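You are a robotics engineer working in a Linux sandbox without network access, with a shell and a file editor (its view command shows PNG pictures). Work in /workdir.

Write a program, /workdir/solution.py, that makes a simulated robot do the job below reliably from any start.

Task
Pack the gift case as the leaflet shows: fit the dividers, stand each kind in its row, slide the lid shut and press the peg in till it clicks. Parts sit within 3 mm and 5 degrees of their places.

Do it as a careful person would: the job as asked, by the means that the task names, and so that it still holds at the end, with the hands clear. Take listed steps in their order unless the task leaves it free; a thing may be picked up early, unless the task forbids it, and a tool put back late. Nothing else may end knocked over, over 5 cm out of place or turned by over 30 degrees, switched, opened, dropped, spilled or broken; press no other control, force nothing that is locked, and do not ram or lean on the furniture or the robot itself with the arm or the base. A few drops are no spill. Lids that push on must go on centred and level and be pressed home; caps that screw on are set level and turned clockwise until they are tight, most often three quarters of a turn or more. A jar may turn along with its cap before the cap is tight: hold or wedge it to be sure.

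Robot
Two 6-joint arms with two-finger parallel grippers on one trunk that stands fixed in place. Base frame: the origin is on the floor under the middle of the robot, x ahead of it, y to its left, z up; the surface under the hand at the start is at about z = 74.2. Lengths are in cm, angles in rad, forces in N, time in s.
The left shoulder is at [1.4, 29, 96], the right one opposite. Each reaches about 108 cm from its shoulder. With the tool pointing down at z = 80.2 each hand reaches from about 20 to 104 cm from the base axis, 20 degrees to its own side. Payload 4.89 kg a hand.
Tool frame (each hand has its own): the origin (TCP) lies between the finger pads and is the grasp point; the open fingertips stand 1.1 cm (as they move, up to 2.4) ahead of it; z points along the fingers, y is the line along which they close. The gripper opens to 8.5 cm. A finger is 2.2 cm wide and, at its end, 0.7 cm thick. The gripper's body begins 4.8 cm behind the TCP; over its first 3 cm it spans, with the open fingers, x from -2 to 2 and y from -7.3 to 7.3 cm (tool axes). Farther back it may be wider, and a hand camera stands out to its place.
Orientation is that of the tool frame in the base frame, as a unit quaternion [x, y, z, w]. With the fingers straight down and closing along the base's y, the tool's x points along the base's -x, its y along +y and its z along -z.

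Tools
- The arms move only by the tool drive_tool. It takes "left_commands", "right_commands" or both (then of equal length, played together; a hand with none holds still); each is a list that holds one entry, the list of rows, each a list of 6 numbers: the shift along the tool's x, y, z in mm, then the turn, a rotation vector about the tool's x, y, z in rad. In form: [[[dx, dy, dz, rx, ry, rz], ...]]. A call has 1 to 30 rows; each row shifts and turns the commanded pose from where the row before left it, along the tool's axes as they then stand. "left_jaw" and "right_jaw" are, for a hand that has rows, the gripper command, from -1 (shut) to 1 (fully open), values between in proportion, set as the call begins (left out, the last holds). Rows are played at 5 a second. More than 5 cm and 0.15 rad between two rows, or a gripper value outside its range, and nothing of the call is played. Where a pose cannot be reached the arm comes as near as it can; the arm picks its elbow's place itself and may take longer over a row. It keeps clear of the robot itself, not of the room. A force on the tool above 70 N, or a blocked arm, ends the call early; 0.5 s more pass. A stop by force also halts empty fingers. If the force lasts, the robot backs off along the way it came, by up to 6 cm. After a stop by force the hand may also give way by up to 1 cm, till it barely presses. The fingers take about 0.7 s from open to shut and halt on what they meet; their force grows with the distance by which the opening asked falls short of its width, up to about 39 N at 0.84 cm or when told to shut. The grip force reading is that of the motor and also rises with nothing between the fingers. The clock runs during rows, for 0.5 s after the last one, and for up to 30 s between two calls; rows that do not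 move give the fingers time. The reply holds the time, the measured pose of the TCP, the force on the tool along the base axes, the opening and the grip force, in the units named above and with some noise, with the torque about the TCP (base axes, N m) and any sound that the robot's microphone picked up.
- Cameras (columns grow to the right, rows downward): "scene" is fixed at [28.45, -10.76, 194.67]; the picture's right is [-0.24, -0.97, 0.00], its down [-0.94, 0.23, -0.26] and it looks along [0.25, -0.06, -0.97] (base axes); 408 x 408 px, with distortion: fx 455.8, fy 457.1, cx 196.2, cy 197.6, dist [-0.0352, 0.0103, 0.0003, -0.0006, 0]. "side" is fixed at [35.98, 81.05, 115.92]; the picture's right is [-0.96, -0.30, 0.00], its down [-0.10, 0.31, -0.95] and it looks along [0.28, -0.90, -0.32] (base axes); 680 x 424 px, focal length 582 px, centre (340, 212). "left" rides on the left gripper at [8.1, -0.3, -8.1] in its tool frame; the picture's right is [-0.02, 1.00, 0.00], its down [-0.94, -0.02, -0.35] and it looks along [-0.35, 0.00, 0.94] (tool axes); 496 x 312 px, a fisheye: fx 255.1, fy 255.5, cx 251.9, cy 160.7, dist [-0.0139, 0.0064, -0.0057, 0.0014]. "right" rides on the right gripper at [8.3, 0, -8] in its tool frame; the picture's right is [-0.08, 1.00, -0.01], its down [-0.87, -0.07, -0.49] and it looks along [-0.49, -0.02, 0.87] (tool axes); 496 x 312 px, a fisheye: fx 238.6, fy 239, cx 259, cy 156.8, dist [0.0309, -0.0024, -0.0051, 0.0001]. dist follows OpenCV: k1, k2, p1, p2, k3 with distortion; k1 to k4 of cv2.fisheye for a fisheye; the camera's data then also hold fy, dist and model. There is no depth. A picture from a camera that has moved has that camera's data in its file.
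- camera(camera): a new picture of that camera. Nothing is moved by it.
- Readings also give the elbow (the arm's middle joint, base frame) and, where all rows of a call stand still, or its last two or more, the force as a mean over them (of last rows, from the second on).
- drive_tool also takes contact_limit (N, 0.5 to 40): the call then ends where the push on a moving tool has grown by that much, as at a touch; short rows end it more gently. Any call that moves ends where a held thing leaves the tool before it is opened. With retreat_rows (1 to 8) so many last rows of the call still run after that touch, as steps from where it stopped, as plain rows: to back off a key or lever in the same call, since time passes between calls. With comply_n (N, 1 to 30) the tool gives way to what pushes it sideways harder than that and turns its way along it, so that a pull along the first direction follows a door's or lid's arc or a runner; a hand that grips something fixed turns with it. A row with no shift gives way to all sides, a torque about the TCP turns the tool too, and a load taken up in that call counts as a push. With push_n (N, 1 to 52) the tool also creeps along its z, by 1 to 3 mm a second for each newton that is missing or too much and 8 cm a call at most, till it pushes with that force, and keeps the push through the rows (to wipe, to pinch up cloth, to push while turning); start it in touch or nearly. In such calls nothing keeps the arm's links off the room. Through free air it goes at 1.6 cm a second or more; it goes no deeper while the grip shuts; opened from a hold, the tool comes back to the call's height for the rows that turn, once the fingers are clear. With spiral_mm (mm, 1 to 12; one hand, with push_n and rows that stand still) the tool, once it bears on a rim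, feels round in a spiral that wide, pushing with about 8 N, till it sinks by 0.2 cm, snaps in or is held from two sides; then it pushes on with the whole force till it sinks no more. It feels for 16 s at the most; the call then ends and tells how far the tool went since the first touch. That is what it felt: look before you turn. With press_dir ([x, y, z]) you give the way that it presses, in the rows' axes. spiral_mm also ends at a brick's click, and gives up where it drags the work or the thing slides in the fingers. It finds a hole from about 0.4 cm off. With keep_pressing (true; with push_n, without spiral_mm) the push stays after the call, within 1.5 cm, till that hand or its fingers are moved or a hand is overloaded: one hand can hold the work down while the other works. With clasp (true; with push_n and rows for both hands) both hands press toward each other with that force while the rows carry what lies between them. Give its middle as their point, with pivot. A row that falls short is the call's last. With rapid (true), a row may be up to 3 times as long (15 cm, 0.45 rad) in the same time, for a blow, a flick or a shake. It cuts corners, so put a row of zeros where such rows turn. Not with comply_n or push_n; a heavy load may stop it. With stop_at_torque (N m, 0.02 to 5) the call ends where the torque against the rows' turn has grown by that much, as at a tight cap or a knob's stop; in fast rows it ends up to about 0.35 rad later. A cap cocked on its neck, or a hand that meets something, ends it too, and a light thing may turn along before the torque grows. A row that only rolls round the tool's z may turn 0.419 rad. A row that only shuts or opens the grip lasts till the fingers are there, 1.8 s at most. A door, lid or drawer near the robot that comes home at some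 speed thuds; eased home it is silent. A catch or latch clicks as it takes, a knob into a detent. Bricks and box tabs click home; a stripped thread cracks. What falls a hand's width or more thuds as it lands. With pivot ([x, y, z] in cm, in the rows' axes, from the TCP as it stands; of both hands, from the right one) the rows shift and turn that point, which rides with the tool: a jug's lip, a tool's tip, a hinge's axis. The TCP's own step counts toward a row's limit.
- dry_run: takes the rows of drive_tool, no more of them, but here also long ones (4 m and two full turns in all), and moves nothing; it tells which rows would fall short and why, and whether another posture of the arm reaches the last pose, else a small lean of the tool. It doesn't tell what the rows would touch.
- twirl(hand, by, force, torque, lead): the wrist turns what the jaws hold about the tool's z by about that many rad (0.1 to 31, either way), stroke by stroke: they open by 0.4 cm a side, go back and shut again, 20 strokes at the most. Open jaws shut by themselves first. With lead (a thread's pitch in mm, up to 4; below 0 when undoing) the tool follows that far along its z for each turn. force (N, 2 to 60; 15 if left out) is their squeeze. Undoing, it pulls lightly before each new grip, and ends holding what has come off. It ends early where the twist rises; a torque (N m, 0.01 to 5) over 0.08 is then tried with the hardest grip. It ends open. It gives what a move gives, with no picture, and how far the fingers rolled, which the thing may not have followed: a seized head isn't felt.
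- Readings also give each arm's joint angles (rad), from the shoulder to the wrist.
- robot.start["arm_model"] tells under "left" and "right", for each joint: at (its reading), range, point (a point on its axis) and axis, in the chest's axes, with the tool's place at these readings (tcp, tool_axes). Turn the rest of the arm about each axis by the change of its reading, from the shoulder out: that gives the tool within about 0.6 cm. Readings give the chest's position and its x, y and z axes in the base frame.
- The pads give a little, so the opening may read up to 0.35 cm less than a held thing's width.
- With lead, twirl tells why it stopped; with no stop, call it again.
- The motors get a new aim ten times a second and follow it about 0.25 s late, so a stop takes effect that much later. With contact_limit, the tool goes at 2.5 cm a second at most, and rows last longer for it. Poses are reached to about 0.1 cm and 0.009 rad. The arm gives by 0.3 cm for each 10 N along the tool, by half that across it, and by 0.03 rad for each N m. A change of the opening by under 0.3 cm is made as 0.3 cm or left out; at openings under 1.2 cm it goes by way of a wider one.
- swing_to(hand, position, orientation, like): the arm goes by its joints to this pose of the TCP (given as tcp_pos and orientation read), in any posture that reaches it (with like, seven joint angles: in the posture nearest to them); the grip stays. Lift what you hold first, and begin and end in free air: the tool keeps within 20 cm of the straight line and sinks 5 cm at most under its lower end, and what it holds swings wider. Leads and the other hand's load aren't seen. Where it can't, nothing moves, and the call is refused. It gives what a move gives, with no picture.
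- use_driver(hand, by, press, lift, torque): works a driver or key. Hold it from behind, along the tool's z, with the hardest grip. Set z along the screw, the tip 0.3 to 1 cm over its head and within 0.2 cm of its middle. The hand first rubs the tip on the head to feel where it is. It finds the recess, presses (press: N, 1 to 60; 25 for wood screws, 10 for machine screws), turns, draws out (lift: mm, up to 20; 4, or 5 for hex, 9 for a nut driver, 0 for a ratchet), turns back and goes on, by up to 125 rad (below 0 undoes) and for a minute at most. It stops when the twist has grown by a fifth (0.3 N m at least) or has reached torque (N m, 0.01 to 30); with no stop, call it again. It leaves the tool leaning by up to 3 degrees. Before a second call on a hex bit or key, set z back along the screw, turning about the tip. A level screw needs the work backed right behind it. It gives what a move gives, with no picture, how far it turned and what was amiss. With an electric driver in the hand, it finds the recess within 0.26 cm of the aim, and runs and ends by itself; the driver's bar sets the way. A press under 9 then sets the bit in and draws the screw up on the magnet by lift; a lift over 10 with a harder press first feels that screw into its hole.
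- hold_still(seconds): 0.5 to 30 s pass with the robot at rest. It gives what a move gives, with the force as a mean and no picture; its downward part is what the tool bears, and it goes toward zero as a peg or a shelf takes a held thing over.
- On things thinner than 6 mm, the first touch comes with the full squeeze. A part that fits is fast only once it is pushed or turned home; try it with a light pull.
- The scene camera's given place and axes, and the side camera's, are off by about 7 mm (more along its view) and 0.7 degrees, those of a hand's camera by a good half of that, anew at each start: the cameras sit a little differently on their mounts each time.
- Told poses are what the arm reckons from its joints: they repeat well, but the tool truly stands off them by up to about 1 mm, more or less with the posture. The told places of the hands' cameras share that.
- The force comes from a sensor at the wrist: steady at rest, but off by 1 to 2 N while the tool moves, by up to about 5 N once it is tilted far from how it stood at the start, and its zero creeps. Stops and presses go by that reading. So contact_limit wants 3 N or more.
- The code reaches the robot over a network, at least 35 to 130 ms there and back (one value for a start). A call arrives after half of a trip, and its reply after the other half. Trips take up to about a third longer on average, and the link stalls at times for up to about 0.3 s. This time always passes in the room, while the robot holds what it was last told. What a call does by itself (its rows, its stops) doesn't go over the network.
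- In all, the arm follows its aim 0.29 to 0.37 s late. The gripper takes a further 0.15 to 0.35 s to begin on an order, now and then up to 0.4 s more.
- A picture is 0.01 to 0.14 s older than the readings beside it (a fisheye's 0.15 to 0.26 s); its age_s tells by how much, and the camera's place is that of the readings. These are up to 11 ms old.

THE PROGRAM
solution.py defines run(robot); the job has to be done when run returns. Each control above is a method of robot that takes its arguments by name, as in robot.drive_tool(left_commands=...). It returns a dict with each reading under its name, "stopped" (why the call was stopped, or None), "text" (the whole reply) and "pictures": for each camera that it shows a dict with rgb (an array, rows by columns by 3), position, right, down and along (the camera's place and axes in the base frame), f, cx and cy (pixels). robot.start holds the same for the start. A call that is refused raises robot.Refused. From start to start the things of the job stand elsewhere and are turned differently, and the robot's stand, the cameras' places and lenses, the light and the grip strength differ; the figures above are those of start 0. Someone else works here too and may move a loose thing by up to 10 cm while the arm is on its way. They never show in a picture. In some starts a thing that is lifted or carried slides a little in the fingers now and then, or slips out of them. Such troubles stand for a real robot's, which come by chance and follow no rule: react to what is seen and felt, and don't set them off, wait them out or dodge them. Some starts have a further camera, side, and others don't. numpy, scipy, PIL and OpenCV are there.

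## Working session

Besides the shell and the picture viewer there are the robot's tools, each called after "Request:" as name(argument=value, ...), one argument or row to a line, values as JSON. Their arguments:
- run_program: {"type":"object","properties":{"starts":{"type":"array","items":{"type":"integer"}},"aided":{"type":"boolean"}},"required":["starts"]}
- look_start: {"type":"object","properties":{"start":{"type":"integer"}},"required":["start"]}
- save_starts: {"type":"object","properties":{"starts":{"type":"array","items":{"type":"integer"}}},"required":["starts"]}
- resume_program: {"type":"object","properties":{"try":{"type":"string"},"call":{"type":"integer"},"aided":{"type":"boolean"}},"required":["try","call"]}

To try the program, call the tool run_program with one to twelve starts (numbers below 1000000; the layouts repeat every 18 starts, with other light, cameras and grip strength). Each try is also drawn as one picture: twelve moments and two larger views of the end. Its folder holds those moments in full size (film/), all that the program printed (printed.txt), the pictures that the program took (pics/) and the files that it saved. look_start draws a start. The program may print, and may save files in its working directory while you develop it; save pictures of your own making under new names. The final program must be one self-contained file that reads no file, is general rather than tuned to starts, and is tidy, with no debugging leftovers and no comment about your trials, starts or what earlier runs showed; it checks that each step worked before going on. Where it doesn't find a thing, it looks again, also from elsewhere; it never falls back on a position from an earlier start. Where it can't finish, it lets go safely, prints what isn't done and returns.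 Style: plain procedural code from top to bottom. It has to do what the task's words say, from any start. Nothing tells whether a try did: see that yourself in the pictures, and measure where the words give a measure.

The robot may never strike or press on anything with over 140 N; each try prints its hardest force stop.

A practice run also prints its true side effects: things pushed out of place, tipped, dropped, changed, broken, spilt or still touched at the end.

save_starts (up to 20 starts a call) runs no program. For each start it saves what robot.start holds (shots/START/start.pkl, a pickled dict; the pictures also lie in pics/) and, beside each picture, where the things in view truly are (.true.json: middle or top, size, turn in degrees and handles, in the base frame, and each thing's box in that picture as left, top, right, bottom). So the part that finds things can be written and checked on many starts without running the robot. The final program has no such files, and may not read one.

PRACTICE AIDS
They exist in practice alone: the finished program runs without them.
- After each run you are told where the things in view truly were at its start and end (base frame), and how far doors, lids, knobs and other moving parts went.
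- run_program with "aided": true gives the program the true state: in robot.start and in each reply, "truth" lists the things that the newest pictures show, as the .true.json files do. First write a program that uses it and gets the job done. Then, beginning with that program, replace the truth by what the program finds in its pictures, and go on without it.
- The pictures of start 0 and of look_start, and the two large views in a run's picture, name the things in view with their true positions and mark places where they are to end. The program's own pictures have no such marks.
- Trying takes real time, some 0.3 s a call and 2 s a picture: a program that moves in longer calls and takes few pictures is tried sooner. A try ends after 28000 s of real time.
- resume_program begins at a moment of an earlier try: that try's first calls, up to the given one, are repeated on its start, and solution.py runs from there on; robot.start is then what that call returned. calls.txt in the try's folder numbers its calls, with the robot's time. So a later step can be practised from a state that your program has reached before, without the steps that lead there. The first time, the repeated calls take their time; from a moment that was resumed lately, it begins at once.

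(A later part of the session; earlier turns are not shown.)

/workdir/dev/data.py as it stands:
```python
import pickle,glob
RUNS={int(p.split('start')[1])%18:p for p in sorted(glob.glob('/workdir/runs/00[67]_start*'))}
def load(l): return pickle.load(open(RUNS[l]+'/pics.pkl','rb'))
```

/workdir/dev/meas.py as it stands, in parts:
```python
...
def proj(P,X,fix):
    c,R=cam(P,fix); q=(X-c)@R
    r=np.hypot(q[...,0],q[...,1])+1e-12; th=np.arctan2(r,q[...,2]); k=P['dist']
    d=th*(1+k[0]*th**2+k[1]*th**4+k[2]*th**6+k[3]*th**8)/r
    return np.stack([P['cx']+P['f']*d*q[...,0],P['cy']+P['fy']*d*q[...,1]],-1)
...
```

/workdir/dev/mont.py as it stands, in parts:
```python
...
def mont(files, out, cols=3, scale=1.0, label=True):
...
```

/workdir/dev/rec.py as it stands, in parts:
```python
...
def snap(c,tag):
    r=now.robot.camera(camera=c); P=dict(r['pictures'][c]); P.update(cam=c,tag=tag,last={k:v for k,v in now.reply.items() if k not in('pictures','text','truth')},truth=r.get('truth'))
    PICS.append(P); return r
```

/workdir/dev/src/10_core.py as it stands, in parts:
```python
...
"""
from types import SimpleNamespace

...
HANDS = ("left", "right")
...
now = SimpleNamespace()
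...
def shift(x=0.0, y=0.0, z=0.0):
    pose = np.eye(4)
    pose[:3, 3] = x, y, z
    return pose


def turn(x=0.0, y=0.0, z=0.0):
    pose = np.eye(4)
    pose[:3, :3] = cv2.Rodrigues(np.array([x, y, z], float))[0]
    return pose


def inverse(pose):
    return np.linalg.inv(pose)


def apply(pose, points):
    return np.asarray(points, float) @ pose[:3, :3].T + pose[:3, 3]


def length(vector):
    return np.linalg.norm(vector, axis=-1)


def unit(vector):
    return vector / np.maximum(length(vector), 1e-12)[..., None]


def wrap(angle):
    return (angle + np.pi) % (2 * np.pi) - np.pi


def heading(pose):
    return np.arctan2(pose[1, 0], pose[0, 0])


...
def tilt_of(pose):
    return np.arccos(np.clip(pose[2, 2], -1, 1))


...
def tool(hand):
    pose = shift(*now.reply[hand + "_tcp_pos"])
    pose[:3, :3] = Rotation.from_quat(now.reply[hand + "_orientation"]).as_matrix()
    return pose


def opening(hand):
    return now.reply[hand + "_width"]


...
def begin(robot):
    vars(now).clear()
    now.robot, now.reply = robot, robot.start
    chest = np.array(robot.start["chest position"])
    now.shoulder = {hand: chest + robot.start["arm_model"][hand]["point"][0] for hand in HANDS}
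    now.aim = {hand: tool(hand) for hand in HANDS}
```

View /workdir/v/h9.png

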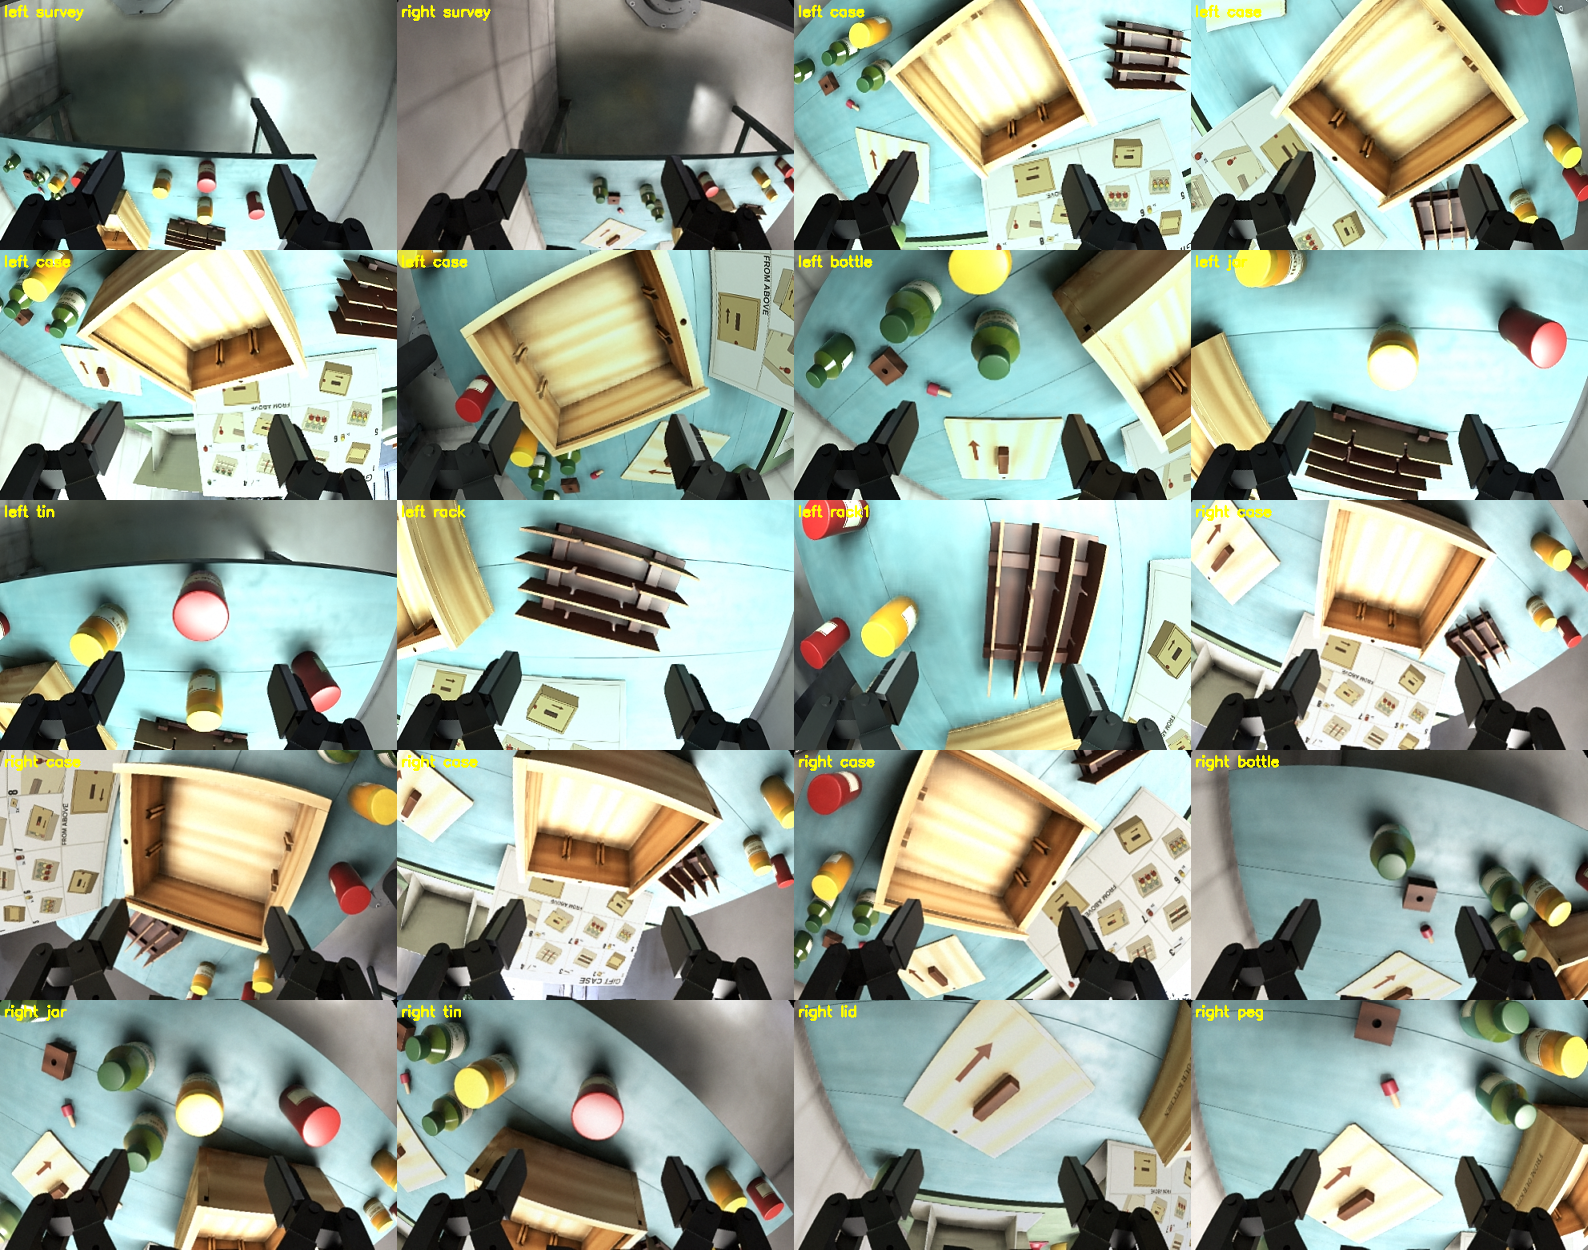

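```bash
cd /workdir && cat > dev/t2.py <<'E'
import sys; sys.path.insert(0,'dev')
from data import *; import numpy as np, cv2
from scipy.optimize import least_squares
def pr(P,X):
    R=np.c_[P['right'],P['down'],P['along']]; q=(np.array(X,float)-P['position'])@R
    return cv2.projectPoints(q,np.zeros(3),np.zeros(3),np.array([[P['f'],0,P['cx']],[0,P['fy'],P['cy']],[0,0,1]]),np.array(P['dist']))[0][:,0]
for l,off,c in [(10,(530,0),[(718,56),(901,73),(881,189),(724,175)]),(1,(530,0),[(662,60),(836,45),(836,157),(685,171)]),(9,(0,0),[(174,17),(353,63),(324,177),(170,137)]),(13,(530,530),[(535,711),(706,650),(750,751),(603,807)]),(3,(0,530),[(4,738),(156,659),(199,751),(67,817)])]:
    d=load(l); P=d['pics'][0]; z=d['truth'][0]['foot_top_z'][0]; uv=(np.array(c)-off+.5)/1.3-.5
    def f(p):
        x,y,a,w,h,b=p; e=np.array([np.cos(a),np.sin(a),0]); n=np.array([-e[1],e[0],0]); o=np.array([x,y,z]); t=o+b*e+[0,0,h]
        return (pr(P,[t+n*w/2,t-n*w/2,o-n*w/2,o+n*w/2])-uv).ravel()
    o=least_squares(f,[95,10,0,40,28,10]); print(l,o.x.round(2),abs(o.fun).max().round(1))
for l in range(18):
    d=load(l); T=d['truth']; g=lambda n:[t for t in T if n in t['name']]
    D=lambda t,s:int(round(np.hypot(t['centre'][0]-6,t['centre'][1]-42*s)))
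    c=g('case')[0]; dv=sorted(g('divider'),key=lambda t:D(t,1)); t=dv[-1]
    print(l,len(T),'case',c['centre'][:2],c['yaw'],D(c,1),D(c,-1),'div',[(D(t,1),D(t,-1)) for t in dv[::3]],'skew',int((t['yaw']-np.degrees(np.arctan2(t['centre'][1]-42,t['centre'][0]-6)))%180-90),'lid',D(g('lid')[0],-1),'peg',[(p['centre'][:2],p['yaw'],p['tilt']) for p in g('peg')])
E
python3 dev/t2.py
```

```text
10 [ 99.06 -48.61  -0.52  43.49  24.2   18.54] 0.5
1 [93.9  17.26  0.19 39.61 23.79 14.96] 0.1
9 [111.21  19.96  -0.    44.27  28.46  15.32] 1.0
13 [ 1.037e+02  1.366e+01 -7.000e-02  3.897e+01  2.653e+01  1.564e+01] 2.9
3 [9.660e+01 2.056e+01 3.000e-02 4.195e+01 2.450e+01 1.488e+01] 1.7
0 16 case [68.7, -19.2] -174.0 88 67 div [(73, 87), (84, 91)] skew -6 lid 69 peg [([64.1, -38.5], -110.0, 92)]
1 16 case [67.5, 7.0] -90.0 71 79 div [(62, 95), (72, 103)] skew 10 lid 80 peg [([50.9, -23.2], -138.0, 92)]
2 16 case [74.2, -7.0] -90.0 84 77 div [(72, 96), (83, 100)] skew -10 lid 74 peg [([61.5, -30.7], 152.0, 92)]
3 16 case [75.8, -2.4] -83.0 83 80 div [(70, 100), (81, 107)] skew 0 lid 92 peg [([75.5, -36.0], -17.0, 92)]
4 16 case [73.3, 9.8] -86.0 75 85 div [(69, 106), (76, 115)] skew 40 lid 85 peg [([70.6, -35.2], -166.0, 92)]
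5 16 case [78.3, -13.9] 175.0 91 78 div [(80, 97), (89, 104)] skew 14 lid 83 peg [([68.3, -40.0], -105.0, 92)]
6 16 case [74.1, -5.0] -97.0 83 78 div [(73, 95), (84, 100)] skew -5 lid 83 peg [([71.8, -34.6], -21.0, 92)]
7 16 case [77.0, -13.4] -75.0 90 77 div [(82, 99), (92, 104)] skew -8 lid 76 peg [([66.4, -40.8], -103.0, 92)]
8 16 case [67.1, 0.6] -99.0 74 74 div [(68, 97), (77, 103)] skew 3 lid 69 peg [([53.2, -31.2], -9.0, 92)]
9 16 case [89.4, 7.5] 15.0 90 97 div [(83, 115), (93, 121)] skew -10 lid 100 peg [([85.2, -25.0], -66.0, 92)]
10 16 case [67.3, -41.1] -126.0 103 61 div [(93, 79), (103, 83)] skew -12 lid 66 peg [([44.2, -46.7], -4.0, 92)]
11 16 case [69.0, 1.1] -80.0 75 76 div [(67, 101), (77, 108)] skew 4 lid 96 peg [([68.1, -18.3], -33.0, 92)]
12 16 case [80.5, 8.2] 111.0 82 90 div [(59, 103), (69, 110)] skew 3 lid 92 peg [([76.5, -11.1], -147.0, 92)]
13 16 case [79.8, -11.6] -114.0 91 80 div [(85, 99), (96, 105)] skew -3 lid 84 peg [([59.5, -56.8], 140.0, 92)]
14 16 case [64.7, 5.8] -108.0 69 76 div [(67, 100), (77, 103)] skew -16 lid 78 peg [([67.9, -31.6], -20.0, 92)]
15 16 case [83.3, -14.7] -3.0 96 82 div [(88, 97), (98, 103)] skew 2 lid 79 peg [([59.4, -34.1], 151.0, 92)]
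16 16 case [77.1, -5.8] -97.0 86 80 div [(81, 100), (92, 108)] skew 8 lid 82 peg [([71.6, -47.8], 32.0, 92)]
17 16 case [61.0, 14.5] -71.0 61 79 div [(54, 98), (63, 106)] skew 17 lid 98 peg [([57.1, -12.9], -101.0, 92)]
```

```bash
cd /workdir && python3 - <<'E'
import sys; sys.path.insert(0,'dev')
from data import *; from mont import *; from meas import *
ims=[]
for tag in ('bottle','jar','tin','peg'):
  for l in range(18):
    d=load(l)
    P=[p for p in d['pics'] if p['tag']==tag][-1]
    ts=[t for t in d['truth'] if tag in t['name']]; t=min(ts,key=lambda t:np.hypot(*(np.array(t['centre'][:2])-P['last'][P['cam']+'_tcp_pos'][:2])))
    uv=proj(P,np.array(t['centre'])+[0,0,1*(tag!='peg')],np.zeros(6)); n=50 if tag=='peg' else 130
    ims.append(cv2.resize(cv2.getRectSubPix(P['rgb'][...,::-1].copy(),(n,n),tuple(uv)),(160,160),interpolation=cv2.INTER_CUBIC))
mont(ims,'v/a.png',9,1)
E
```

```text
(no output)
```

View /workdir/v/a.png

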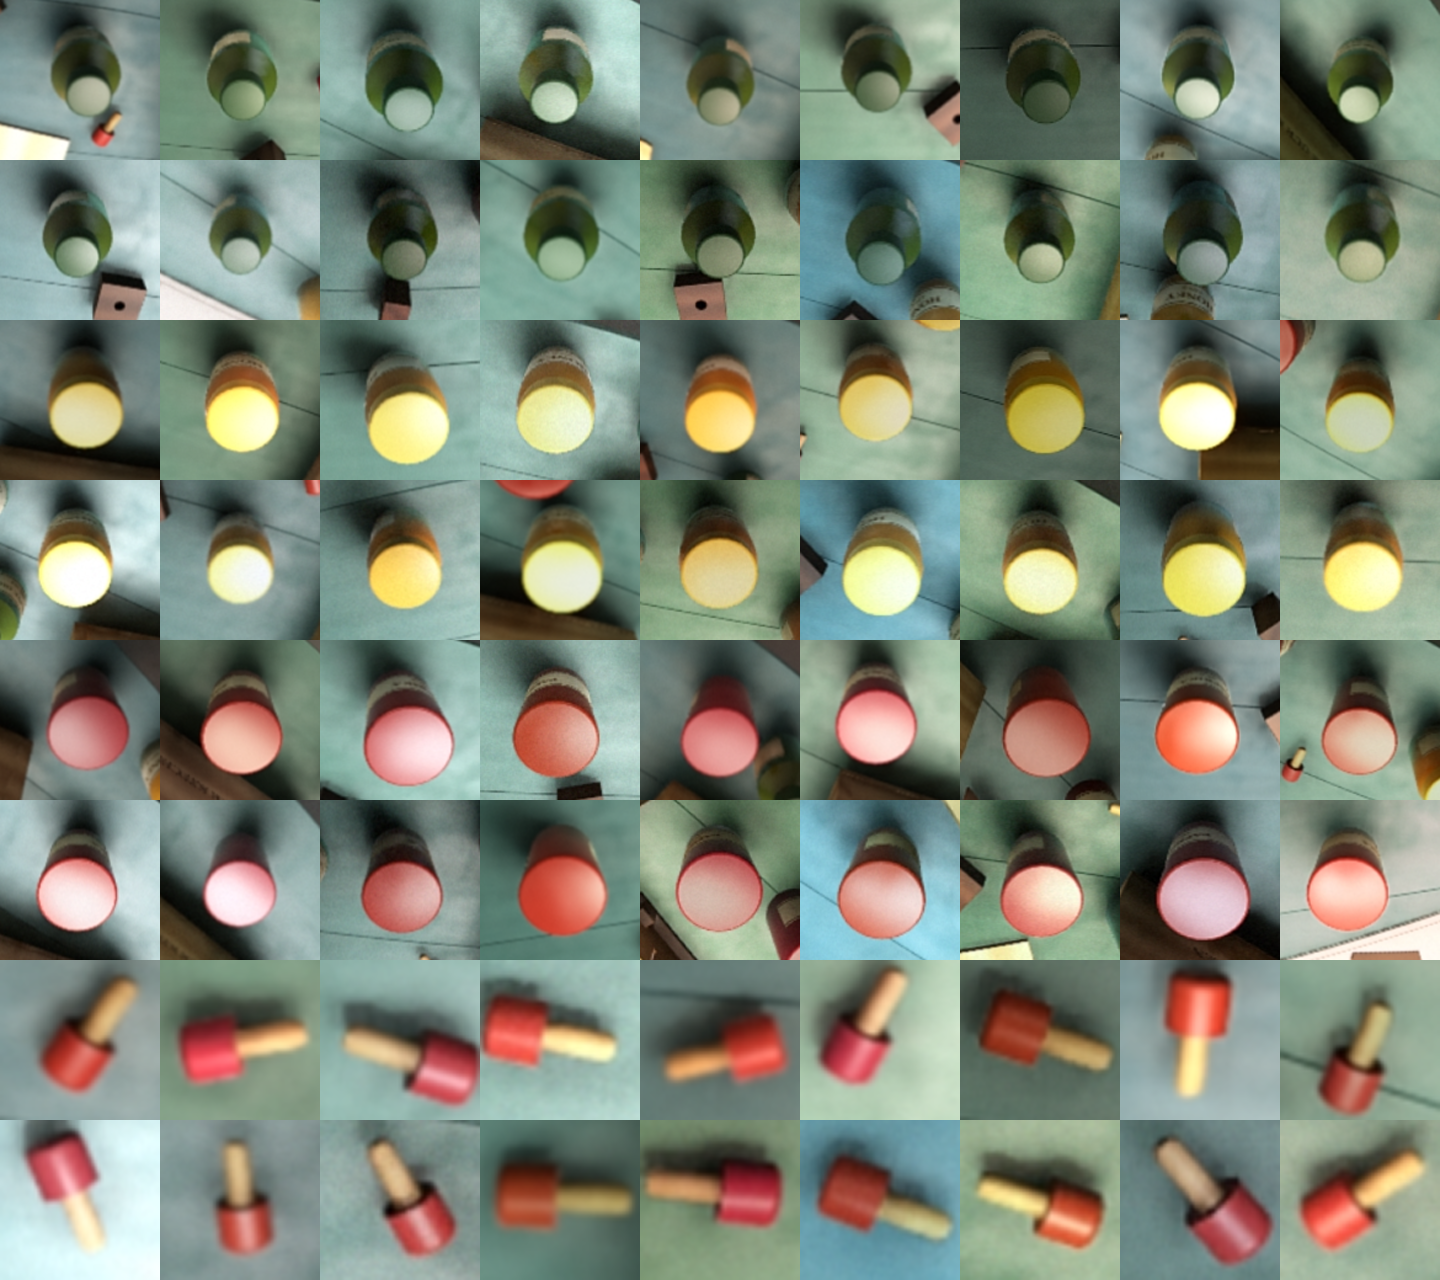

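```bash
cd /workdir && cat > dev/t3.py <<'E'
import sys; sys.path.insert(0,'dev')
from data import *; import numpy as np, cv2
from meas import proj
from t2p import pr
S=np.full((520,1560,3),255,np.uint8)
for k in range(3):
    for v in np.arange(-.4,.9,.1):
        c=(0,0,0) if abs(v)<.01 else (225,225,225)
        cv2.line(S,(int(k*520+170+v*400),0),(int(k*520+170+v*400),520),c); cv2.line(S,(k*520,int(380-v*400)),(k*520+520,int(380-v*400)),c)
COL=dict(bottle=(0,150,0),jar=(0,200,255),tin=(0,0,255),case=(60,120,170),lid=(255,0,255),divider=(0,0,0),table=(255,160,0))
for l in range(18):
    d=load(l); z=d['truth'][0]['foot_top_z'][0]
    for P in d['pics']:
        if P['cam']!='scene' and P['tag']=='survey': continue
        I=cv2.GaussianBlur(P['rgb'].astype(float),(0,0),1)
        f=(lambda X:pr(P,X)) if P['cam']=='scene' else (lambda X:proj(P,np.array(X),np.zeros(6)))
        for t in d['truth']:
            k=[n for n in COL if n in t['name']]
            if not k: continue
            k=k[0]; c=np.array(t['centre']); top=np.r_[c[:2],t['foot_top_z'][1]]
            pts=[(k,top,1),(k,c+[0,0,1],2)] if k in('bottle','jar','tin') else [(k,c+[3,3,0],1),(k,c+[-5,-5,0],2)]
            if k=='lid': pts+=[('table',c+[12,12,-1],1),('table',c+[0,-18,-1],2)]
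            for k,X,pan in pts:
                u,v=f([X])[0]
                if not(2<u<I.shape[1]-2 and 2<v<(400 if P['cam']=='scene' else 190)): continue
                r,g,b=I[int(v+.5),int(u+.5)]+8
                pan*=P['cam']!='scene'
                cv2.circle(S,(int(pan*520+170+400*(r-g)/(r+g)),int(380-400*(g-b)/(g+b))),2 if pan==0 else 1,COL[k],-1)
cv2.imwrite('v/a.png',S)
E
sed -n 1,6p dev/t2.py > dev/t2p.py; python3 dev/t3.py
```

```text
(no output)
```

View /workdir/v/a.png

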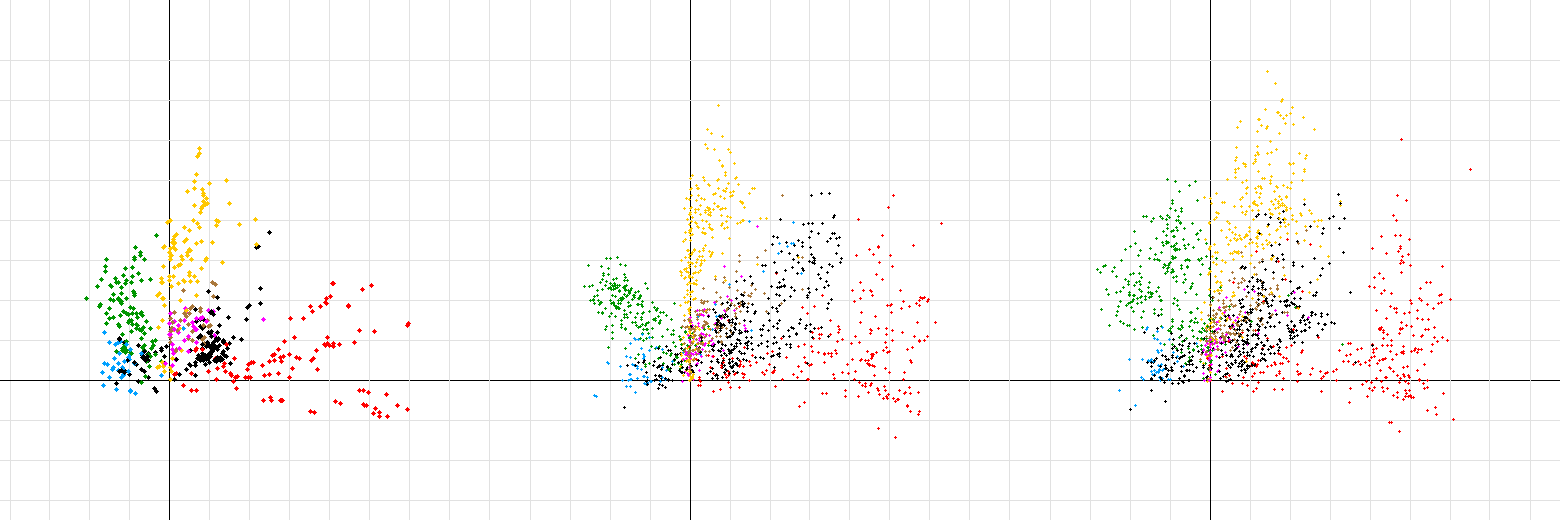

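```bash
cd /workdir && cat > dev/src/20_shapes.py <<'E'

# ---------------------------------------------------------------- shapes
# Every thing has its origin in the middle of its underside. All sizes are multiplied by now.scale.

INNER_X, INNER_Y, CLOSED_END, OPEN_END, OUTER_Y = 10.657, 9.742, -11.81, 12.435, 10.918
FLOOR, SILL, RIM, HOLE_X = 0.8, 9.7, 11.216, 11.55
CELL_X, CELL_Y = 7.2, 6.6
DIVIDER_END = {"long divider": 10.412, "short divider": 9.453}
DIVIDER_TOP = 5.072
RACK_FLOOR, RACK_SLOTS = 0.6, 3.45 * np.array([-1.5, -0.5, 0.5, 1.5])
LID_X, LID_Y, PLATE, HANDLE_TOP, LID_HOLE_X = 11.5, 10.111, 0.6, 2.834, 10.6
ROWS = {"bottle": CELL_Y, "jar": 0.0, "tin": -CELL_Y}
# Round things as stacks of sections: lower radius, lower height, upper radius, upper height.
TURNED = {"bottle": [(2.4, 0, 2.4, 5.0), (2.4, 5.0, 1.3, 6.8), (1.375, 6.8, 1.375, 8.503)],
          "jar": [(2.4, 0, 2.4, 6.0), (2.15, 6.0, 2.15, 7.99)],
          "tin": [(2.44, 0, 2.44, 7.99)],
          "peg": [(0.4, 0, 0.4, 2.0), (0.9, 2.0, 0.9, 3.633)]}
LEAFLET = np.array([[0, -21, 0], [0, 21, 0], [15.5, 21, 25.5], [15.5, -21, 25.5]])


def rectangle(x0, x1, y0, y1, z):
    return np.array([[x0, y0, z], [x1, y0, z], [x1, y1, z], [x0, y1, z]], float)


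def circle(radius, z, count=16, x=0.0):
    angles = np.linspace(0, 2 * np.pi, count, endpoint=False)
    return np.c_[x + radius * np.cos(angles), radius * np.sin(angles), np.full(count, z)]


def grid(*axes):
    return np.stack(np.meshgrid(*axes, indexing="ij"), -1).reshape(-1, len(axes)).astype(float)


def loft(lower, upper, margin=0.0):
    """A convex solid between two rings of corners: its faces, points on its edges and the room it wants."""
    sides = [*zip(lower, upper), *zip(lower, np.roll(lower, 1, 0)), *zip(upper, np.roll(upper, 1, 0))]
    points = np.vstack([np.linspace(a, b, 2 + int(0.8 * length(b - a) ** 0.7)) for a, b in sides])
    faces = np.unique(ConvexHull(np.vstack([lower, upper])).equations.round(5), axis=0)
    return SimpleNamespace(faces=faces, points=np.unique(points.round(4), axis=0), margin=margin)


def box(x0, x1, y0, y1, z0, z1, margin=0.0):
    return loft(rectangle(x0, x1, y0, y1, z0), rectangle(x0, x1, y0, y1, z1), margin)


def outline(corners, closed=True, spacing=0.5):
    """Points along a chain of edges, each with its direction."""
    corners = np.array(corners, float)
    samples = []
    for a, b in zip(corners[:None if closed else -1], np.roll(corners, -1, 0)):
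        count = max(1, round(length(b - a) / spacing))
        samples += [[a + (b - a) * (k + 0.5) / count, unit(b - a)] for k in range(count)]
    return np.array(samples)


def shape(solids, edges=(), patches=()):
    """Solids take up room and hide things; edges and patches (tint, weight, points) show in pictures."""
    points = np.vstack([solid.points for solid in solids])
    middle = np.array([0, 0, points[:, 2].max() / 2])
    return SimpleNamespace(solids=solids, points=points, middle=middle, size=length(points - middle).max(),
                           margins=np.concatenate([np.full(len(solid.points), solid.margin) for solid in solids]),
                           edges=np.vstack([np.zeros((0, 2, 3)), *edges]), patches=patches)


def case_shape():
    half = [(CLOSED_END, OUTER_Y), (OPEN_END, OUTER_Y), (OPEN_END, INNER_Y), (-INNER_X, INNER_Y)]
    rim = [(x, y, RIM) for x, y in half] + [(x, -y, RIM) for x, y in half[::-1]]
    return shape([box(CLOSED_END, OPEN_END, -OUTER_Y, OUTER_Y, 0, FLOOR),
                  box(CLOSED_END, OPEN_END, INNER_Y, OUTER_Y, 0, RIM),
                  box(CLOSED_END, OPEN_END, -OUTER_Y, -INNER_Y, 0, RIM),
                  box(CLOSED_END, -INNER_X, -OUTER_Y, OUTER_Y, 0, RIM),
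                  box(INNER_X, OPEN_END, -OUTER_Y, OUTER_Y, 0, SILL)],
                 [outline(rim), outline(circle(0.45, SILL, 16, HOLE_X))]
                 + [outline([(x, -INNER_Y, SILL), (x, INNER_Y, SILL)], False) for x in (INNER_X, OPEN_END)],
                 [("pale", 0.7, outline(rectangle(-11.2, 11.6, -10.3, 10.3, RIM), spacing=3)[:, 0]),
                  ("pale", 0.3, grid([-3, 0, 3], [-3, 0, 3], [FLOOR])),
                  ("pale", -0.6, outline(rectangle(-14, 14.6, -13.1, 13.1, RIM), spacing=4)[:, 0])])


def lid_shape():
    return shape([box(-LID_X, LID_X, -LID_Y, LID_Y, 0, PLATE), box(-3.8, 3.8, -0.9, 0.9, PLATE, HANDLE_TOP)],
                 [outline(rectangle(-LID_X, LID_X, -LID_Y, LID_Y, PLATE)),
                  outline(rectangle(-3.8, 3.8, -0.9, 0.9, HANDLE_TOP)), outline(circle(0.45, PLATE, 16, LID_HOLE_X))],
                 [("pale", 1.0, outline(rectangle(-9.7, 9.7, -8.5, 8.5, PLATE), spacing=3)[:, 0]),
                  ("pale", -0.6, grid([-2, 0, 2], [0], [1.7])),
                  ("pale", -0.3, grid([-2.5, -1.5, 0, 2], [-5.6], [PLATE])),
                  ("pale", -0.6, outline(rectangle(-13.3, 13.3, -11.9, 11.9, PLATE), spacing=4)[:, 0])])


def divider_shape(end):
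    ends = [outline([(x, y, 0.3), (x, y, DIVIDER_TOP)], False) for x in (-end, end) for y in (-0.15, 0.15)]
    return shape([box(-end, end, -0.15, 0.15, 0, DIVIDER_TOP)],
                 [outline(rectangle(-end, end, -0.15, 0.15, DIVIDER_TOP)), *ends],
                 [("pale", 0.5, grid(np.linspace(0.3 - end, end - 0.3, 24), [0], [DIVIDER_TOP]))])


def rack_shape():
    return shape([box(-10, 10, -6.5, 6.5, 0, RACK_FLOOR)] + [box(x - 0.8, x + 0.8, -6.5, 6.5, 0, 2.6) for x in (-6.2, 6.2)],
                 [outline(rectangle(-10, 10, -6.5, 6.5, RACK_FLOOR))]
                 + [outline(rectangle(-9.4, 9.4, y - 0.15, y + 0.15, RACK_FLOOR + DIVIDER_TOP), spacing=1) for y in RACK_SLOTS],
                 [("dark", 1.0, grid(np.linspace(-8.5, 8.5, 7), np.linspace(-5, 5, 7), [2.5])),
                  ("dark", -0.7, outline(rectangle(-12, 12, -8.5, 8.5, 2.5), spacing=3)[:, 0])])


def leaflet_shape():
    face = grid([0.07, 0.3, 0.55, 0.8], np.linspace(-18, 18, 10)) @ [[15.5, 0, 25.5], [0, 1, 0]]
    return shape([loft(rectangle(-0.5, 22, -23, 23, 0), rectangle(15, 22, -23, 23, 29))],
                 [outline(LEAFLET[[3, 0, 1, 2]], False, 1)],
                 [("pale", 1.0, face), ("pale", -0.5, grid([-2], np.linspace(-20, 20, 10), [0])),
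                  ("pale", -0.5, grid([0.1, 0.3, 0.5], [-25, 25]) @ [[15.5, 0, 25.5], [0, 1, 0]])])


def turned_shape(kind, tint):
    sections = TURNED[kind]
    top_radius, top = sections[-1][2:]
    edges = [outline(circle(top_radius, top, 48))]
    inside = np.vstack([circle(top_radius - 0.4, top, 8), circle(1.5, top - 2, 6)])
    patches = [(tint, 1.0, inside), (tint, -0.6, circle(4.2, top - 1.5, 10))]
    if kind == "bottle":
        edges.append(outline(circle(2.4, 5.0, 24)))
        patches = [(tint, 1.0, circle(1.8, 5.3, 10)), (tint, -0.6, circle(4.2, 5, 10))]
    if kind == "peg":
        edges = [outline(circle(0.9, top, 20)), outline(circle(0.9, 2.0, 20))]
        patches = [(tint, 1.0, np.vstack([circle(0.4, 2.5, 4), circle(0.4, 3.1, 4)])),
                   ("pale", 0.5, grid([0], [0], [0.4, 0.8, 1.2])), (tint, -0.8, grid([0], [-1.7, 1.7], [1.0, 2.8, 4.6]))]
    return shape([loft(circle(r0, z0), circle(r1, z1)) for r0, z0, r1, z1 in sections], edges, patches)


SHAPES = {"case": case_shape(), "lid": lid_shape(), "rack": rack_shape(), "leaflet": leaflet_shape(),
          "bottle": turned_shape("bottle", "green"), "jar": turned_shape("jar", "yellow"),
          "tin": turned_shape("tin", "red"), "peg": turned_shape("peg", "red"),
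          **{kind: divider_shape(end) for kind, end in DIVIDER_END.items()}}


def new_thing(kind, pose, form=None):
    return SimpleNamespace(kind=kind, pose=pose, shape=form or SHAPES[kind], packed=False)


def points_of(pose, points):
    """Points of a shape in the base frame, for one pose or a stack of them."""
    return now.scale * np.asarray(points, float) @ np.swapaxes(pose[..., :3, :3], -1, -2) + pose[..., None, :3, 3]


def middle_of(thing):
    return points_of(thing.pose, thing.shape.middle)[0]


def spot(x=0.0, y=0.0, z=0.0):
    """A shift within a shape."""
    return shift(*now.scale * np.array([x, y, z]))


def tip_ahead(width):
    """How far the fingertips stand ahead of the TCP; the fingers swing forward as they close."""
    return np.sqrt(5.75 ** 2 - (3.7 - (8.54 - width) / 2) ** 2) - 3.3


@lru_cache(maxsize=None)
def gripper_shape(width):
    tip, half = tip_ahead(width), width / 2
    solids = [loft(circle(4.3, -6.8, 10), circle(4.3, -24, 10), 0.5),
              box(3, 10.3, -2.4, 2.4, -13, -8.8, 1.0), box(-6.3, 0, -2.5, 2.5, -17, -11.5, 0.5)]
    for side in (-1, 1):
        def ring(depth, x, inner, outer):
            return rectangle(-x, x, side * inner, side * outer, tip - depth)
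        solids += [loft(ring(0, 1.1, half, half + 0.72), ring(3.8, 1.1, half, half + 0.72)),
                   loft(ring(0.7, 0.68, half, half + 1.45), ring(3.8, 0.68, half, half + 1.45)),
                   loft(ring(3.8, 1.42, half, half + 1.5), ring(4.9, 1.42, half, half + 3.15)),
                   loft(ring(4.9, 1.9, half, half + 3.15), ring(9.2, 1.9, min(half, 1.5), 6.2 + 0.17 * half), 0.2)]
    return shape(solids)

E
cat > dev/src/30_vision.py <<'E'

# ---------------------------------------------------------------- pictures

ON_TABLE = (0, 1, 5)
IN_FINGERS = (0, 2, 4)


def ramp(values, low, high):
    return np.clip((values - low) / (high - low), 0, 1)


def tints_of(rgb):
    """For each tint, how much every pixel shows it; the table top in the same picture is the reference."""
    red, green, blue = np.moveaxis(cv2.GaussianBlur(rgb, (0, 0), 0.7) + 8, -1, 0)
    warm, sunny = (red - green) / (red + green), (green - blue) / (green + blue)
    bare = (warm < -0.03) & (sunny < -1.3 * warm) & (green > 50)
    if bare.mean() > 0.02:
        now.table_colour = [np.median(channel[bare]) for channel in (warm, sunny, red, green)]
    table_warm, table_sunny, table_red, table_green = now.table_colour
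    not_table = ramp(warm, 0.6 * table_warm, 0.25 * table_warm)
    return {"table": (1 - not_table) * ramp(sunny - table_sunny, 0.1, 0.05),
            "pale": not_table * ramp(red, min(1.2 * table_red, 190), min(1.6 * table_red, 235)),
            "dark": ramp(warm, -0.02, 0.03) * ramp(green / table_green, 1.1, 0.7),
            "red": ramp(warm - np.maximum(sunny, 0), 0.0, 0.14),
            "yellow": ramp(sunny - warm, 0.0, 0.16) * ramp(warm, -0.06, -0.025) * ramp(red / table_red, 0.7, 1.1),
            "green": ramp(sunny - table_sunny, 0.01, 0.1) * ramp(warm, 0.04, -0.02) * ramp(green / table_green, 1.2, 0.85)}


def take(camera):
    picture = now.robot.camera(camera=camera)["pictures"][camera]
    told = shift(*picture["position"])
    told[:3, :3] = np.c_[picture["right"], picture["down"], picture["along"]]
    fisheye = picture.get("model") == "fisheye"
    dist = np.r_[picture.get("dist", []), np.zeros(5)]
    rgb = np.asarray(picture["rgb"], np.float32)
    return SimpleNamespace(camera=camera, told=told, rgb=rgb, tints=tints_of(rgb), grain={}, fisheye=fisheye,
                           bend=np.r_[dist[[3, 2, 1, 0] if fisheye else [4, 1, 0]], 1],
                           focal=np.array([picture["f"], picture.get("fy", picture["f"])]),
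                           centre=np.array([picture["cx"], picture["cy"]]),
                           grippers=[(tool(hand), gripper_shape(round(opening(hand), 1))) for hand in HANDS])


def camera_pose(view):
    fix = now.camera_fix[view.camera]
    return view.told @ shift(*fix[:3]) @ turn(*fix[3:])


def project(view, points):
    local = apply(inverse(camera_pose(view)), points)
    aside = np.hypot(local[..., 0], local[..., 1]) + 1e-9
    radius = np.arctan2(aside, local[..., 2])
    radius = np.minimum(radius, 1.5) if view.fisheye else np.tan(np.minimum(radius, 0.95))
    return view.centre + view.focal * local[..., :2] * (radius * np.polyval(view.bend, radius ** 2) / aside)[..., None]


def sample(image, pixels):
    return map_coordinates(image, [pixels[..., 1], pixels[..., 0]], order=1)


def in_picture(view, pixels, border=3):
    return ((pixels > border) & (pixels < np.array(view.rgb.shape[1::-1]) - 1 - border)).all(-1)


def pixels_per_cm(view, point):
    return view.focal[0] / length(point - view.told[:3, 3])


def blocked(eye, points, solids, grow):
    """Which of the sight lines from the eye to the points pass through a solid."""
    hit = np.zeros(len(points), bool)
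    for solid in solids:
        outside = points @ solid.faces[:, :3].T + solid.faces[:, 3] - grow
        rate = (eye - points) @ solid.faces[:, :3].T + 1e-12
        crossing = -outside / rate
        hit |= np.where(rate < 0, crossing, 0).max(1).clip(0) < np.where(rate > 0, crossing, 1).min(1).clip(None, 0.8)
    return hit


def visible(view, points, things):
    eye = camera_pose(view)[:3, 3]
    clear = in_picture(view, project(view, points))
    bodies = [(pose, form, 1.0, 0.2) for pose, form in view.grippers]
    for pose, form, scale, grow in bodies + [(thing.pose, thing.shape, now.scale, -0.03) for thing in things]:
        back = inverse(pose)
        clear[clear] = ~blocked(apply(back, eye) / scale, apply(back, points[clear]) / scale, form.solids, grow)
    return clear


def others(thing):
    return [other for other in now.things if other is not thing]


def edges_in(view, thing):
    """The edges of a thing that this view shows, with the outlines of its round sides."""
    edges = [thing.shape.edges]
    eye = apply(inverse(thing.pose), camera_pose(view)[:3, 3]) / now.scale
    for radius, low, upper_radius, high in TURNED.get(thing.kind, []):
        if radius == upper_radius and length(eye[:2]) > 1.6 * radius:
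            for side in (-1, 1):
                angle = np.arctan2(eye[1], eye[0]) + side * np.arccos(radius / length(eye[:2]))
                line = [(radius * np.cos(angle), radius * np.sin(angle), z) for z in (low + 0.2 * (high - low), high)]
                edges.append(outline(line, False, (0.1 + 0.1 * radius) * length(eye) / length(eye[:2])))
    edges = np.vstack(edges)
    return edges[visible(view, points_of(thing.pose, edges[:, 0]), others(thing) + [thing])]


def edge_pixels(view, pose, edges):
    """Where edges lie in a picture, and their normals there."""
    pixels = project(view, points_of(pose, edges[:, 0]))
    ahead = unit(project(view, points_of(pose, edges[:, 0] + 0.02 * edges[:, 1])) - pixels)
    return pixels, ahead[..., ::-1] * [1, -1]


def grain_of(view, blur):
    """How clearly each pixel lies on an edge, as cosine and sine of twice the edge's direction."""
    if blur not in view.grain:
        smooth = cv2.GaussianBlur(view.rgb, (0, 0), blur)
        down, right = (blur * slope for slope in np.gradient(smooth, axis=(0, 1)))
        power = (right ** 2 + down ** 2).sum(-1) + (3 + 0.05 * smooth.mean(-1)) ** 2
        view.grain[blur] = (right ** 2 - down ** 2).sum(-1) / power, 2 * (right * down).sum(-1) / power
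    return view.grain[blur]


def edge_score(view, poses, edges, blur):
    pixels, normals = edge_pixels(view, poses, edges)
    cosine, sine = (sample(image, pixels) for image in grain_of(view, blur))
    x, y = normals[..., 0], normals[..., 1]
    return (cosine * (x * x - y * y) + sine * 2 * x * y).sum(-1) / (len(edges) + 5)


def tint_score(view, poses, patches):
    return sum(weight * sample(view.tints[tint], project(view, points_of(poses, points))).sum(-1) / max(len(points), 1)
               for tint, weight, points in patches)


def nudged(pose, frame, axes, amounts):
    """The pose after shifts (axes 0 to 2) and turns (3 to 5) in a frame, one for each row of amounts."""
    motion = np.zeros((len(amounts), 6))
    motion[:, list(axes)] = amounts
    steps = np.tile(np.eye(4), (len(motion), 1, 1))
    steps[:, :3, 3], steps[:, :3, :3] = motion[:, :3], Rotation.from_rotvec(motion[:, 3:]).as_matrix()
    return frame @ steps @ inverse(frame) @ pose


def freedoms(thing):
    return ON_TABLE[:2] if thing.kind in TURNED and tilt_of(thing.pose) < 0.1 else ON_TABLE


def match(view, thing, doubt, frame=None, axes=None):
    """Moves a thing, by about doubt at most, to where it agrees best with a picture. Returns the score."""
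    axes = axes or freedoms(thing)
    pattern = grid(*[np.arange(-3, 4) / (1 if axis < 3 else thing.shape.size) for axis in axes])
    density = pixels_per_cm(view, middle_of(thing))
    step = doubt / 3
    while True:
        poses = nudged(thing.pose, shift(*middle_of(thing)) if frame is None else frame, axes, step * pattern)
        patches = [(tint, weight, points[visible(view, points_of(thing.pose, points), others(thing))])
                   for tint, weight, points in thing.shape.patches]
        blur = 0.8 * 2 ** int(np.clip(np.log2(step * density), 0, 2))
        scores = tint_score(view, poses, patches) + edge_score(view, poses, edges_in(view, thing), blur)
        thing.pose = poses[np.argmax(scores - 1e-4 * length(pattern))]
        if step * density < 0.7:
            return scores.max()
        step /= 2.5


def edge_hits(view, thing, span):
    """For the edges in view, the picture's edge within span pixels: edges, places, normals, bright sides."""
    edges = edges_in(view, thing)
    pixels, normals = edge_pixels(view, thing.pose, edges)
    offsets = np.arange(-span - 1, span + 1.1, 0.5)
    across = pixels[:, None] + offsets[:, None] * normals[:, None]
    smooth = cv2.GaussianBlur(view.rgb, (0, 0), 0.7)
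    profiles = np.stack([sample(smooth[..., channel], across) for channel in range(3)], -1)
    slopes = profiles[:, 2:] - profiles[:, :-2]
    strength, rows = length(slopes), np.arange(len(edges))
    peaks = (strength[:, 1:-1] >= strength[:, :-2]) & (strength[:, 1:-1] > strength[:, 2:])
    best = np.argmax(peaks * strength[:, 1:-1] / (1 + (offsets[2:-2] / span) ** 2), 1)
    before, peak, after = (strength[rows, best + k] for k in range(3))
    offset = offsets[best + 2] + 0.25 * (before - after) / np.minimum(before - 2 * peak + after, -1e-6)
    found = peaks[rows, best] & (peak > 8)
    return SimpleNamespace(view=view, count=len(edges), edges=edges[found], normals=normals[found],
                           pixels=(pixels + offset[:, None] * normals)[found],
                           bright=np.sign(slopes[rows, best + 1].sum(-1))[found])


def fit(views, thing, frame=None, axes=None, spans=(2.5, 1.5), cameras=(), sizing=False):
    """Fits a thing's edges to the pictures, and on request cameras and scale. Returns the share that agree."""
    axes = freedoms(thing) if axes is None else axes
    frame = shift(*middle_of(thing)) if frame is None else frame
    start, count = thing.pose, len(axes)
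    values = np.r_[np.zeros(count), 0.2, [now.scale] * sizing, np.ravel([now.camera_fix[name] for name in cameras])]
    usual = np.r_[values[:count + 1 + sizing], np.zeros(6 * len(cameras))]
    leeway = np.r_[[1.0 if axis < 3 else 0.2 for axis in axes], 0.1, [1.0] * sizing, ([1.0] * 3 + [0.02] * 3) * len(cameras)]

    def misses(values):
        thing.pose = nudged(start, frame, axes, values[None, :count])[0]
        if sizing:
            now.scale = values[count + 1]
        now.camera_fix.update(zip(cameras, values[count + 1 + sizing:].reshape(-1, 6)))
        # Bright faces spill a little over their edges: values[count] is that spill in pixels.
        return np.concatenate([((project(hit.view, points_of(thing.pose, hit.edges[:, 0])) - hit.pixels) * hit.normals).sum(1)
                               - values[count] * hit.bright for hit in hits])

    for span in spans:
        hits = [edge_hits(view, thing, span) for view in views]
        values = least_squares(lambda v: np.r_[misses(v), (v - usual) / leeway], values, x_scale=leeway,
                               loss="cauchy", f_scale=span / 4, ftol=1e-4, max_nfev=25).x
        left = misses(values)
    return (abs(left) < 0.8).sum() / (5 + sum(hit.count for hit in hits))


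def search(view, kind, places, attitudes, doubt, count):
    """The likeliest sightings of a kind of thing among the given places on the table, the best first."""
    form = SHAPES[kind]
    tint, _, points = form.patches[0]
    poses = []
    for attitude in attitudes:
        probes = places[:, None] + points_of(attitude, points[::max(1, len(points) // 4)])
        likely = places[sample(view.tints[tint], project(view, probes)).mean(1) > 0.12]
        poses.append(nudged(attitude, np.eye(4), (0, 1, 2), np.vstack([likely, places[:1]])))
    scores = np.concatenate([tint_score(view, stack, form.patches) for stack in poses])
    poses = np.vstack(poses)
    sightings = []
    while len(sightings) < count and scores.max() > 0.05:
        thing = new_thing(kind, poses[np.argmax(scores)])
        alike = (poses[:, :3, :3] * thing.pose[:3, :3]).sum((1, 2)) > 2.3
        scores[alike & (length(points_of(poses, form.middle)[:, 0] - middle_of(thing)) < 3.2)] = 0
        thing.score = match(view, thing, doubt)
        sightings.append(thing)
    return sorted(sightings, key=lambda thing: -thing.score)

E
sed -i 's/^from types import SimpleNamespace/from functools import lru_cache\nfrom types import SimpleNamespace/' dev/src/10_core.py
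cat > dev/off.py <<'E'
# offline harness: exec the sources, serve stored pictures
import sys,glob,time; sys.path.insert(0,'/workdir/dev')
for f in sorted(glob.glob('/workdir/dev/src/*.py')): exec(compile(open(f).read(),f,'exec'))
from data import load; from mont import mont
np.set_printoptions(precision=2,suppress=True,linewidth=170)
class Fake:
    def camera(s,camera): return {'pictures':{camera:s.P}}
def setup(d):
    r=Fake(); r.start=d['start']; begin(r)
    now.scale=1.0; now.things=[]; now.table=74.2; now.camera_fix={c:np.zeros(6) for c in ('scene','left','right')}; now.table_colour=[-.12,.03,100,140]
def V(P):
    now.robot.P=P; now.reply=P['last']; return take(P['cam'])
def draw(view,things,k=2,col=(255,0,255)):
    im=cv2.resize(view.rgb[...,::-1].astype(np.uint8),None,fx=k,fy=k,interpolation=cv2.INTER_CUBIC)
    for t in things:
        e=edges_in(view,t)[:,0] if len(t.shape.edges) else t.shape.points
        for u in (project(view,points_of(t.pose,e))+.5)*k-.5:
            if 0<=u[0]<im.shape[1]-1 and 0<=u[1]<im.shape[0]-1: im[int(round(u[1])),int(round(u[0]))]=col
    return im
def crop(view,things,c,n,k):
    u=(project(view,np.array(c,float))+.5)*k
    return cv2.getRectSubPix(draw(view,things,k),(n*k,n*k),(int(u[0])-.5,int(u[1])-.5))
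def tru(d,kind): return [t for t in d['truth'] if kind in t['name'].replace('sliding','')]
SC=[1.0485,1.0095,1.0005,1.0427,0.9416,0.9399,0.9926,1.0127,0.926,0.9738,0.9429,0.9843,0.9998,1.0611,0.9939,1.0178,1.07,0.9639]
E
cat > dev/t4.py <<'E'
exec(open('/workdir/dev/off.py').read())
import pickle
out={}
for l in range(18):
    d=load(l); setup(d); t0=time.time()
    sv=V(d['pics'][0]); places=grid(np.arange(35,125,1.5),np.arange(-90,70,1.5),[now.table])
    S=search(sv,'case',places,[turn(z=a) for a in np.arange(0,np.pi,np.pi/18)],1.5,5)
    case=S[0]; T=tru(d,'case')[0]
    s='%d '%l+' '.join('%.2f@%.1f'%(t.score,length((middle_of(t)-T['centre'])[:2])) for t in S)
    views=[V(P) for P in d['pics'] if P['tag']=='case']
    best=[]
    for q in range(4):
        for sc in (.94,.98,1.02,1.06):
            now.scale=sc; t=new_thing('case',case.pose@turn(z=q*np.pi/2)); best.append((match(views[4],t,2.0),sc,q,t))
    best.sort(key=lambda b:-b[0]); now.scale=best[0][1]; case=best[0][3]
    q=fit(views,case,axes=(0,1,2,5),spans=(8,6,4,3,2,1.5),cameras=HANDS,sizing=True)
    c=points_of(case.pose,[.312,0,0])[0]
    print(s,'|',' '.join('%.2f/%d'%(b[0],b[2]) for b in best[:4]),'| q %.2f'%q,c-[*T['centre'][:2],T['foot_top_z'][0]],'%.1f'%np.degrees(wrap(heading(case.pose)-np.radians(T['yaw']))),'%.4f'%(now.scale/SC[l]),'%.0fs'%(time.time()-t0))
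    out[l]=(case.pose,now.scale,dict(now.camera_fix))
pickle.dump(out,open('dev/cal.pkl','wb'))
E
python3 dev/t4.py
```

```text
Traceback (most recent call last):
  File "/workdir/dev/t4.py", line 7, in <module>
    S=search(sv,'case',places,[turn(z=a) for a in np.arange(0,np.pi,np.pi/18)],1.5,5)
  File "/workdir/dev/src/30_vision.py", line 228, in search
    scores[alike & (length(points_of(poses, form.middle)[:, 0] - middle_of(thing)) < 3.2)] = 0
                           ~~~~~~~~~^^^^^^^^^^^^^^^^^^^^
  File "/workdir/dev/src/20_shapes.py", line 141, in points_of
    return now.scale * np.asarray(points, float) @ np.swapaxes(pose[..., :3, :3], -1, -2) + pose[..., None, :3, 3]
           ~~~~~~~~~~~~~~~~~~~~~~~~~~~~~~~~~~~~~~~~~~~~~~~~~~~~~~~~~~~~~~~~~~~~~~~~~~~~~~~^~~~~~~~~~~~~~~~~~~~~~~~
numpy._core._exceptions._ArrayMemoryError: Unable to allocate 53.8 GiB for an array with shape (49074, 49074, 3) and data type float64
```

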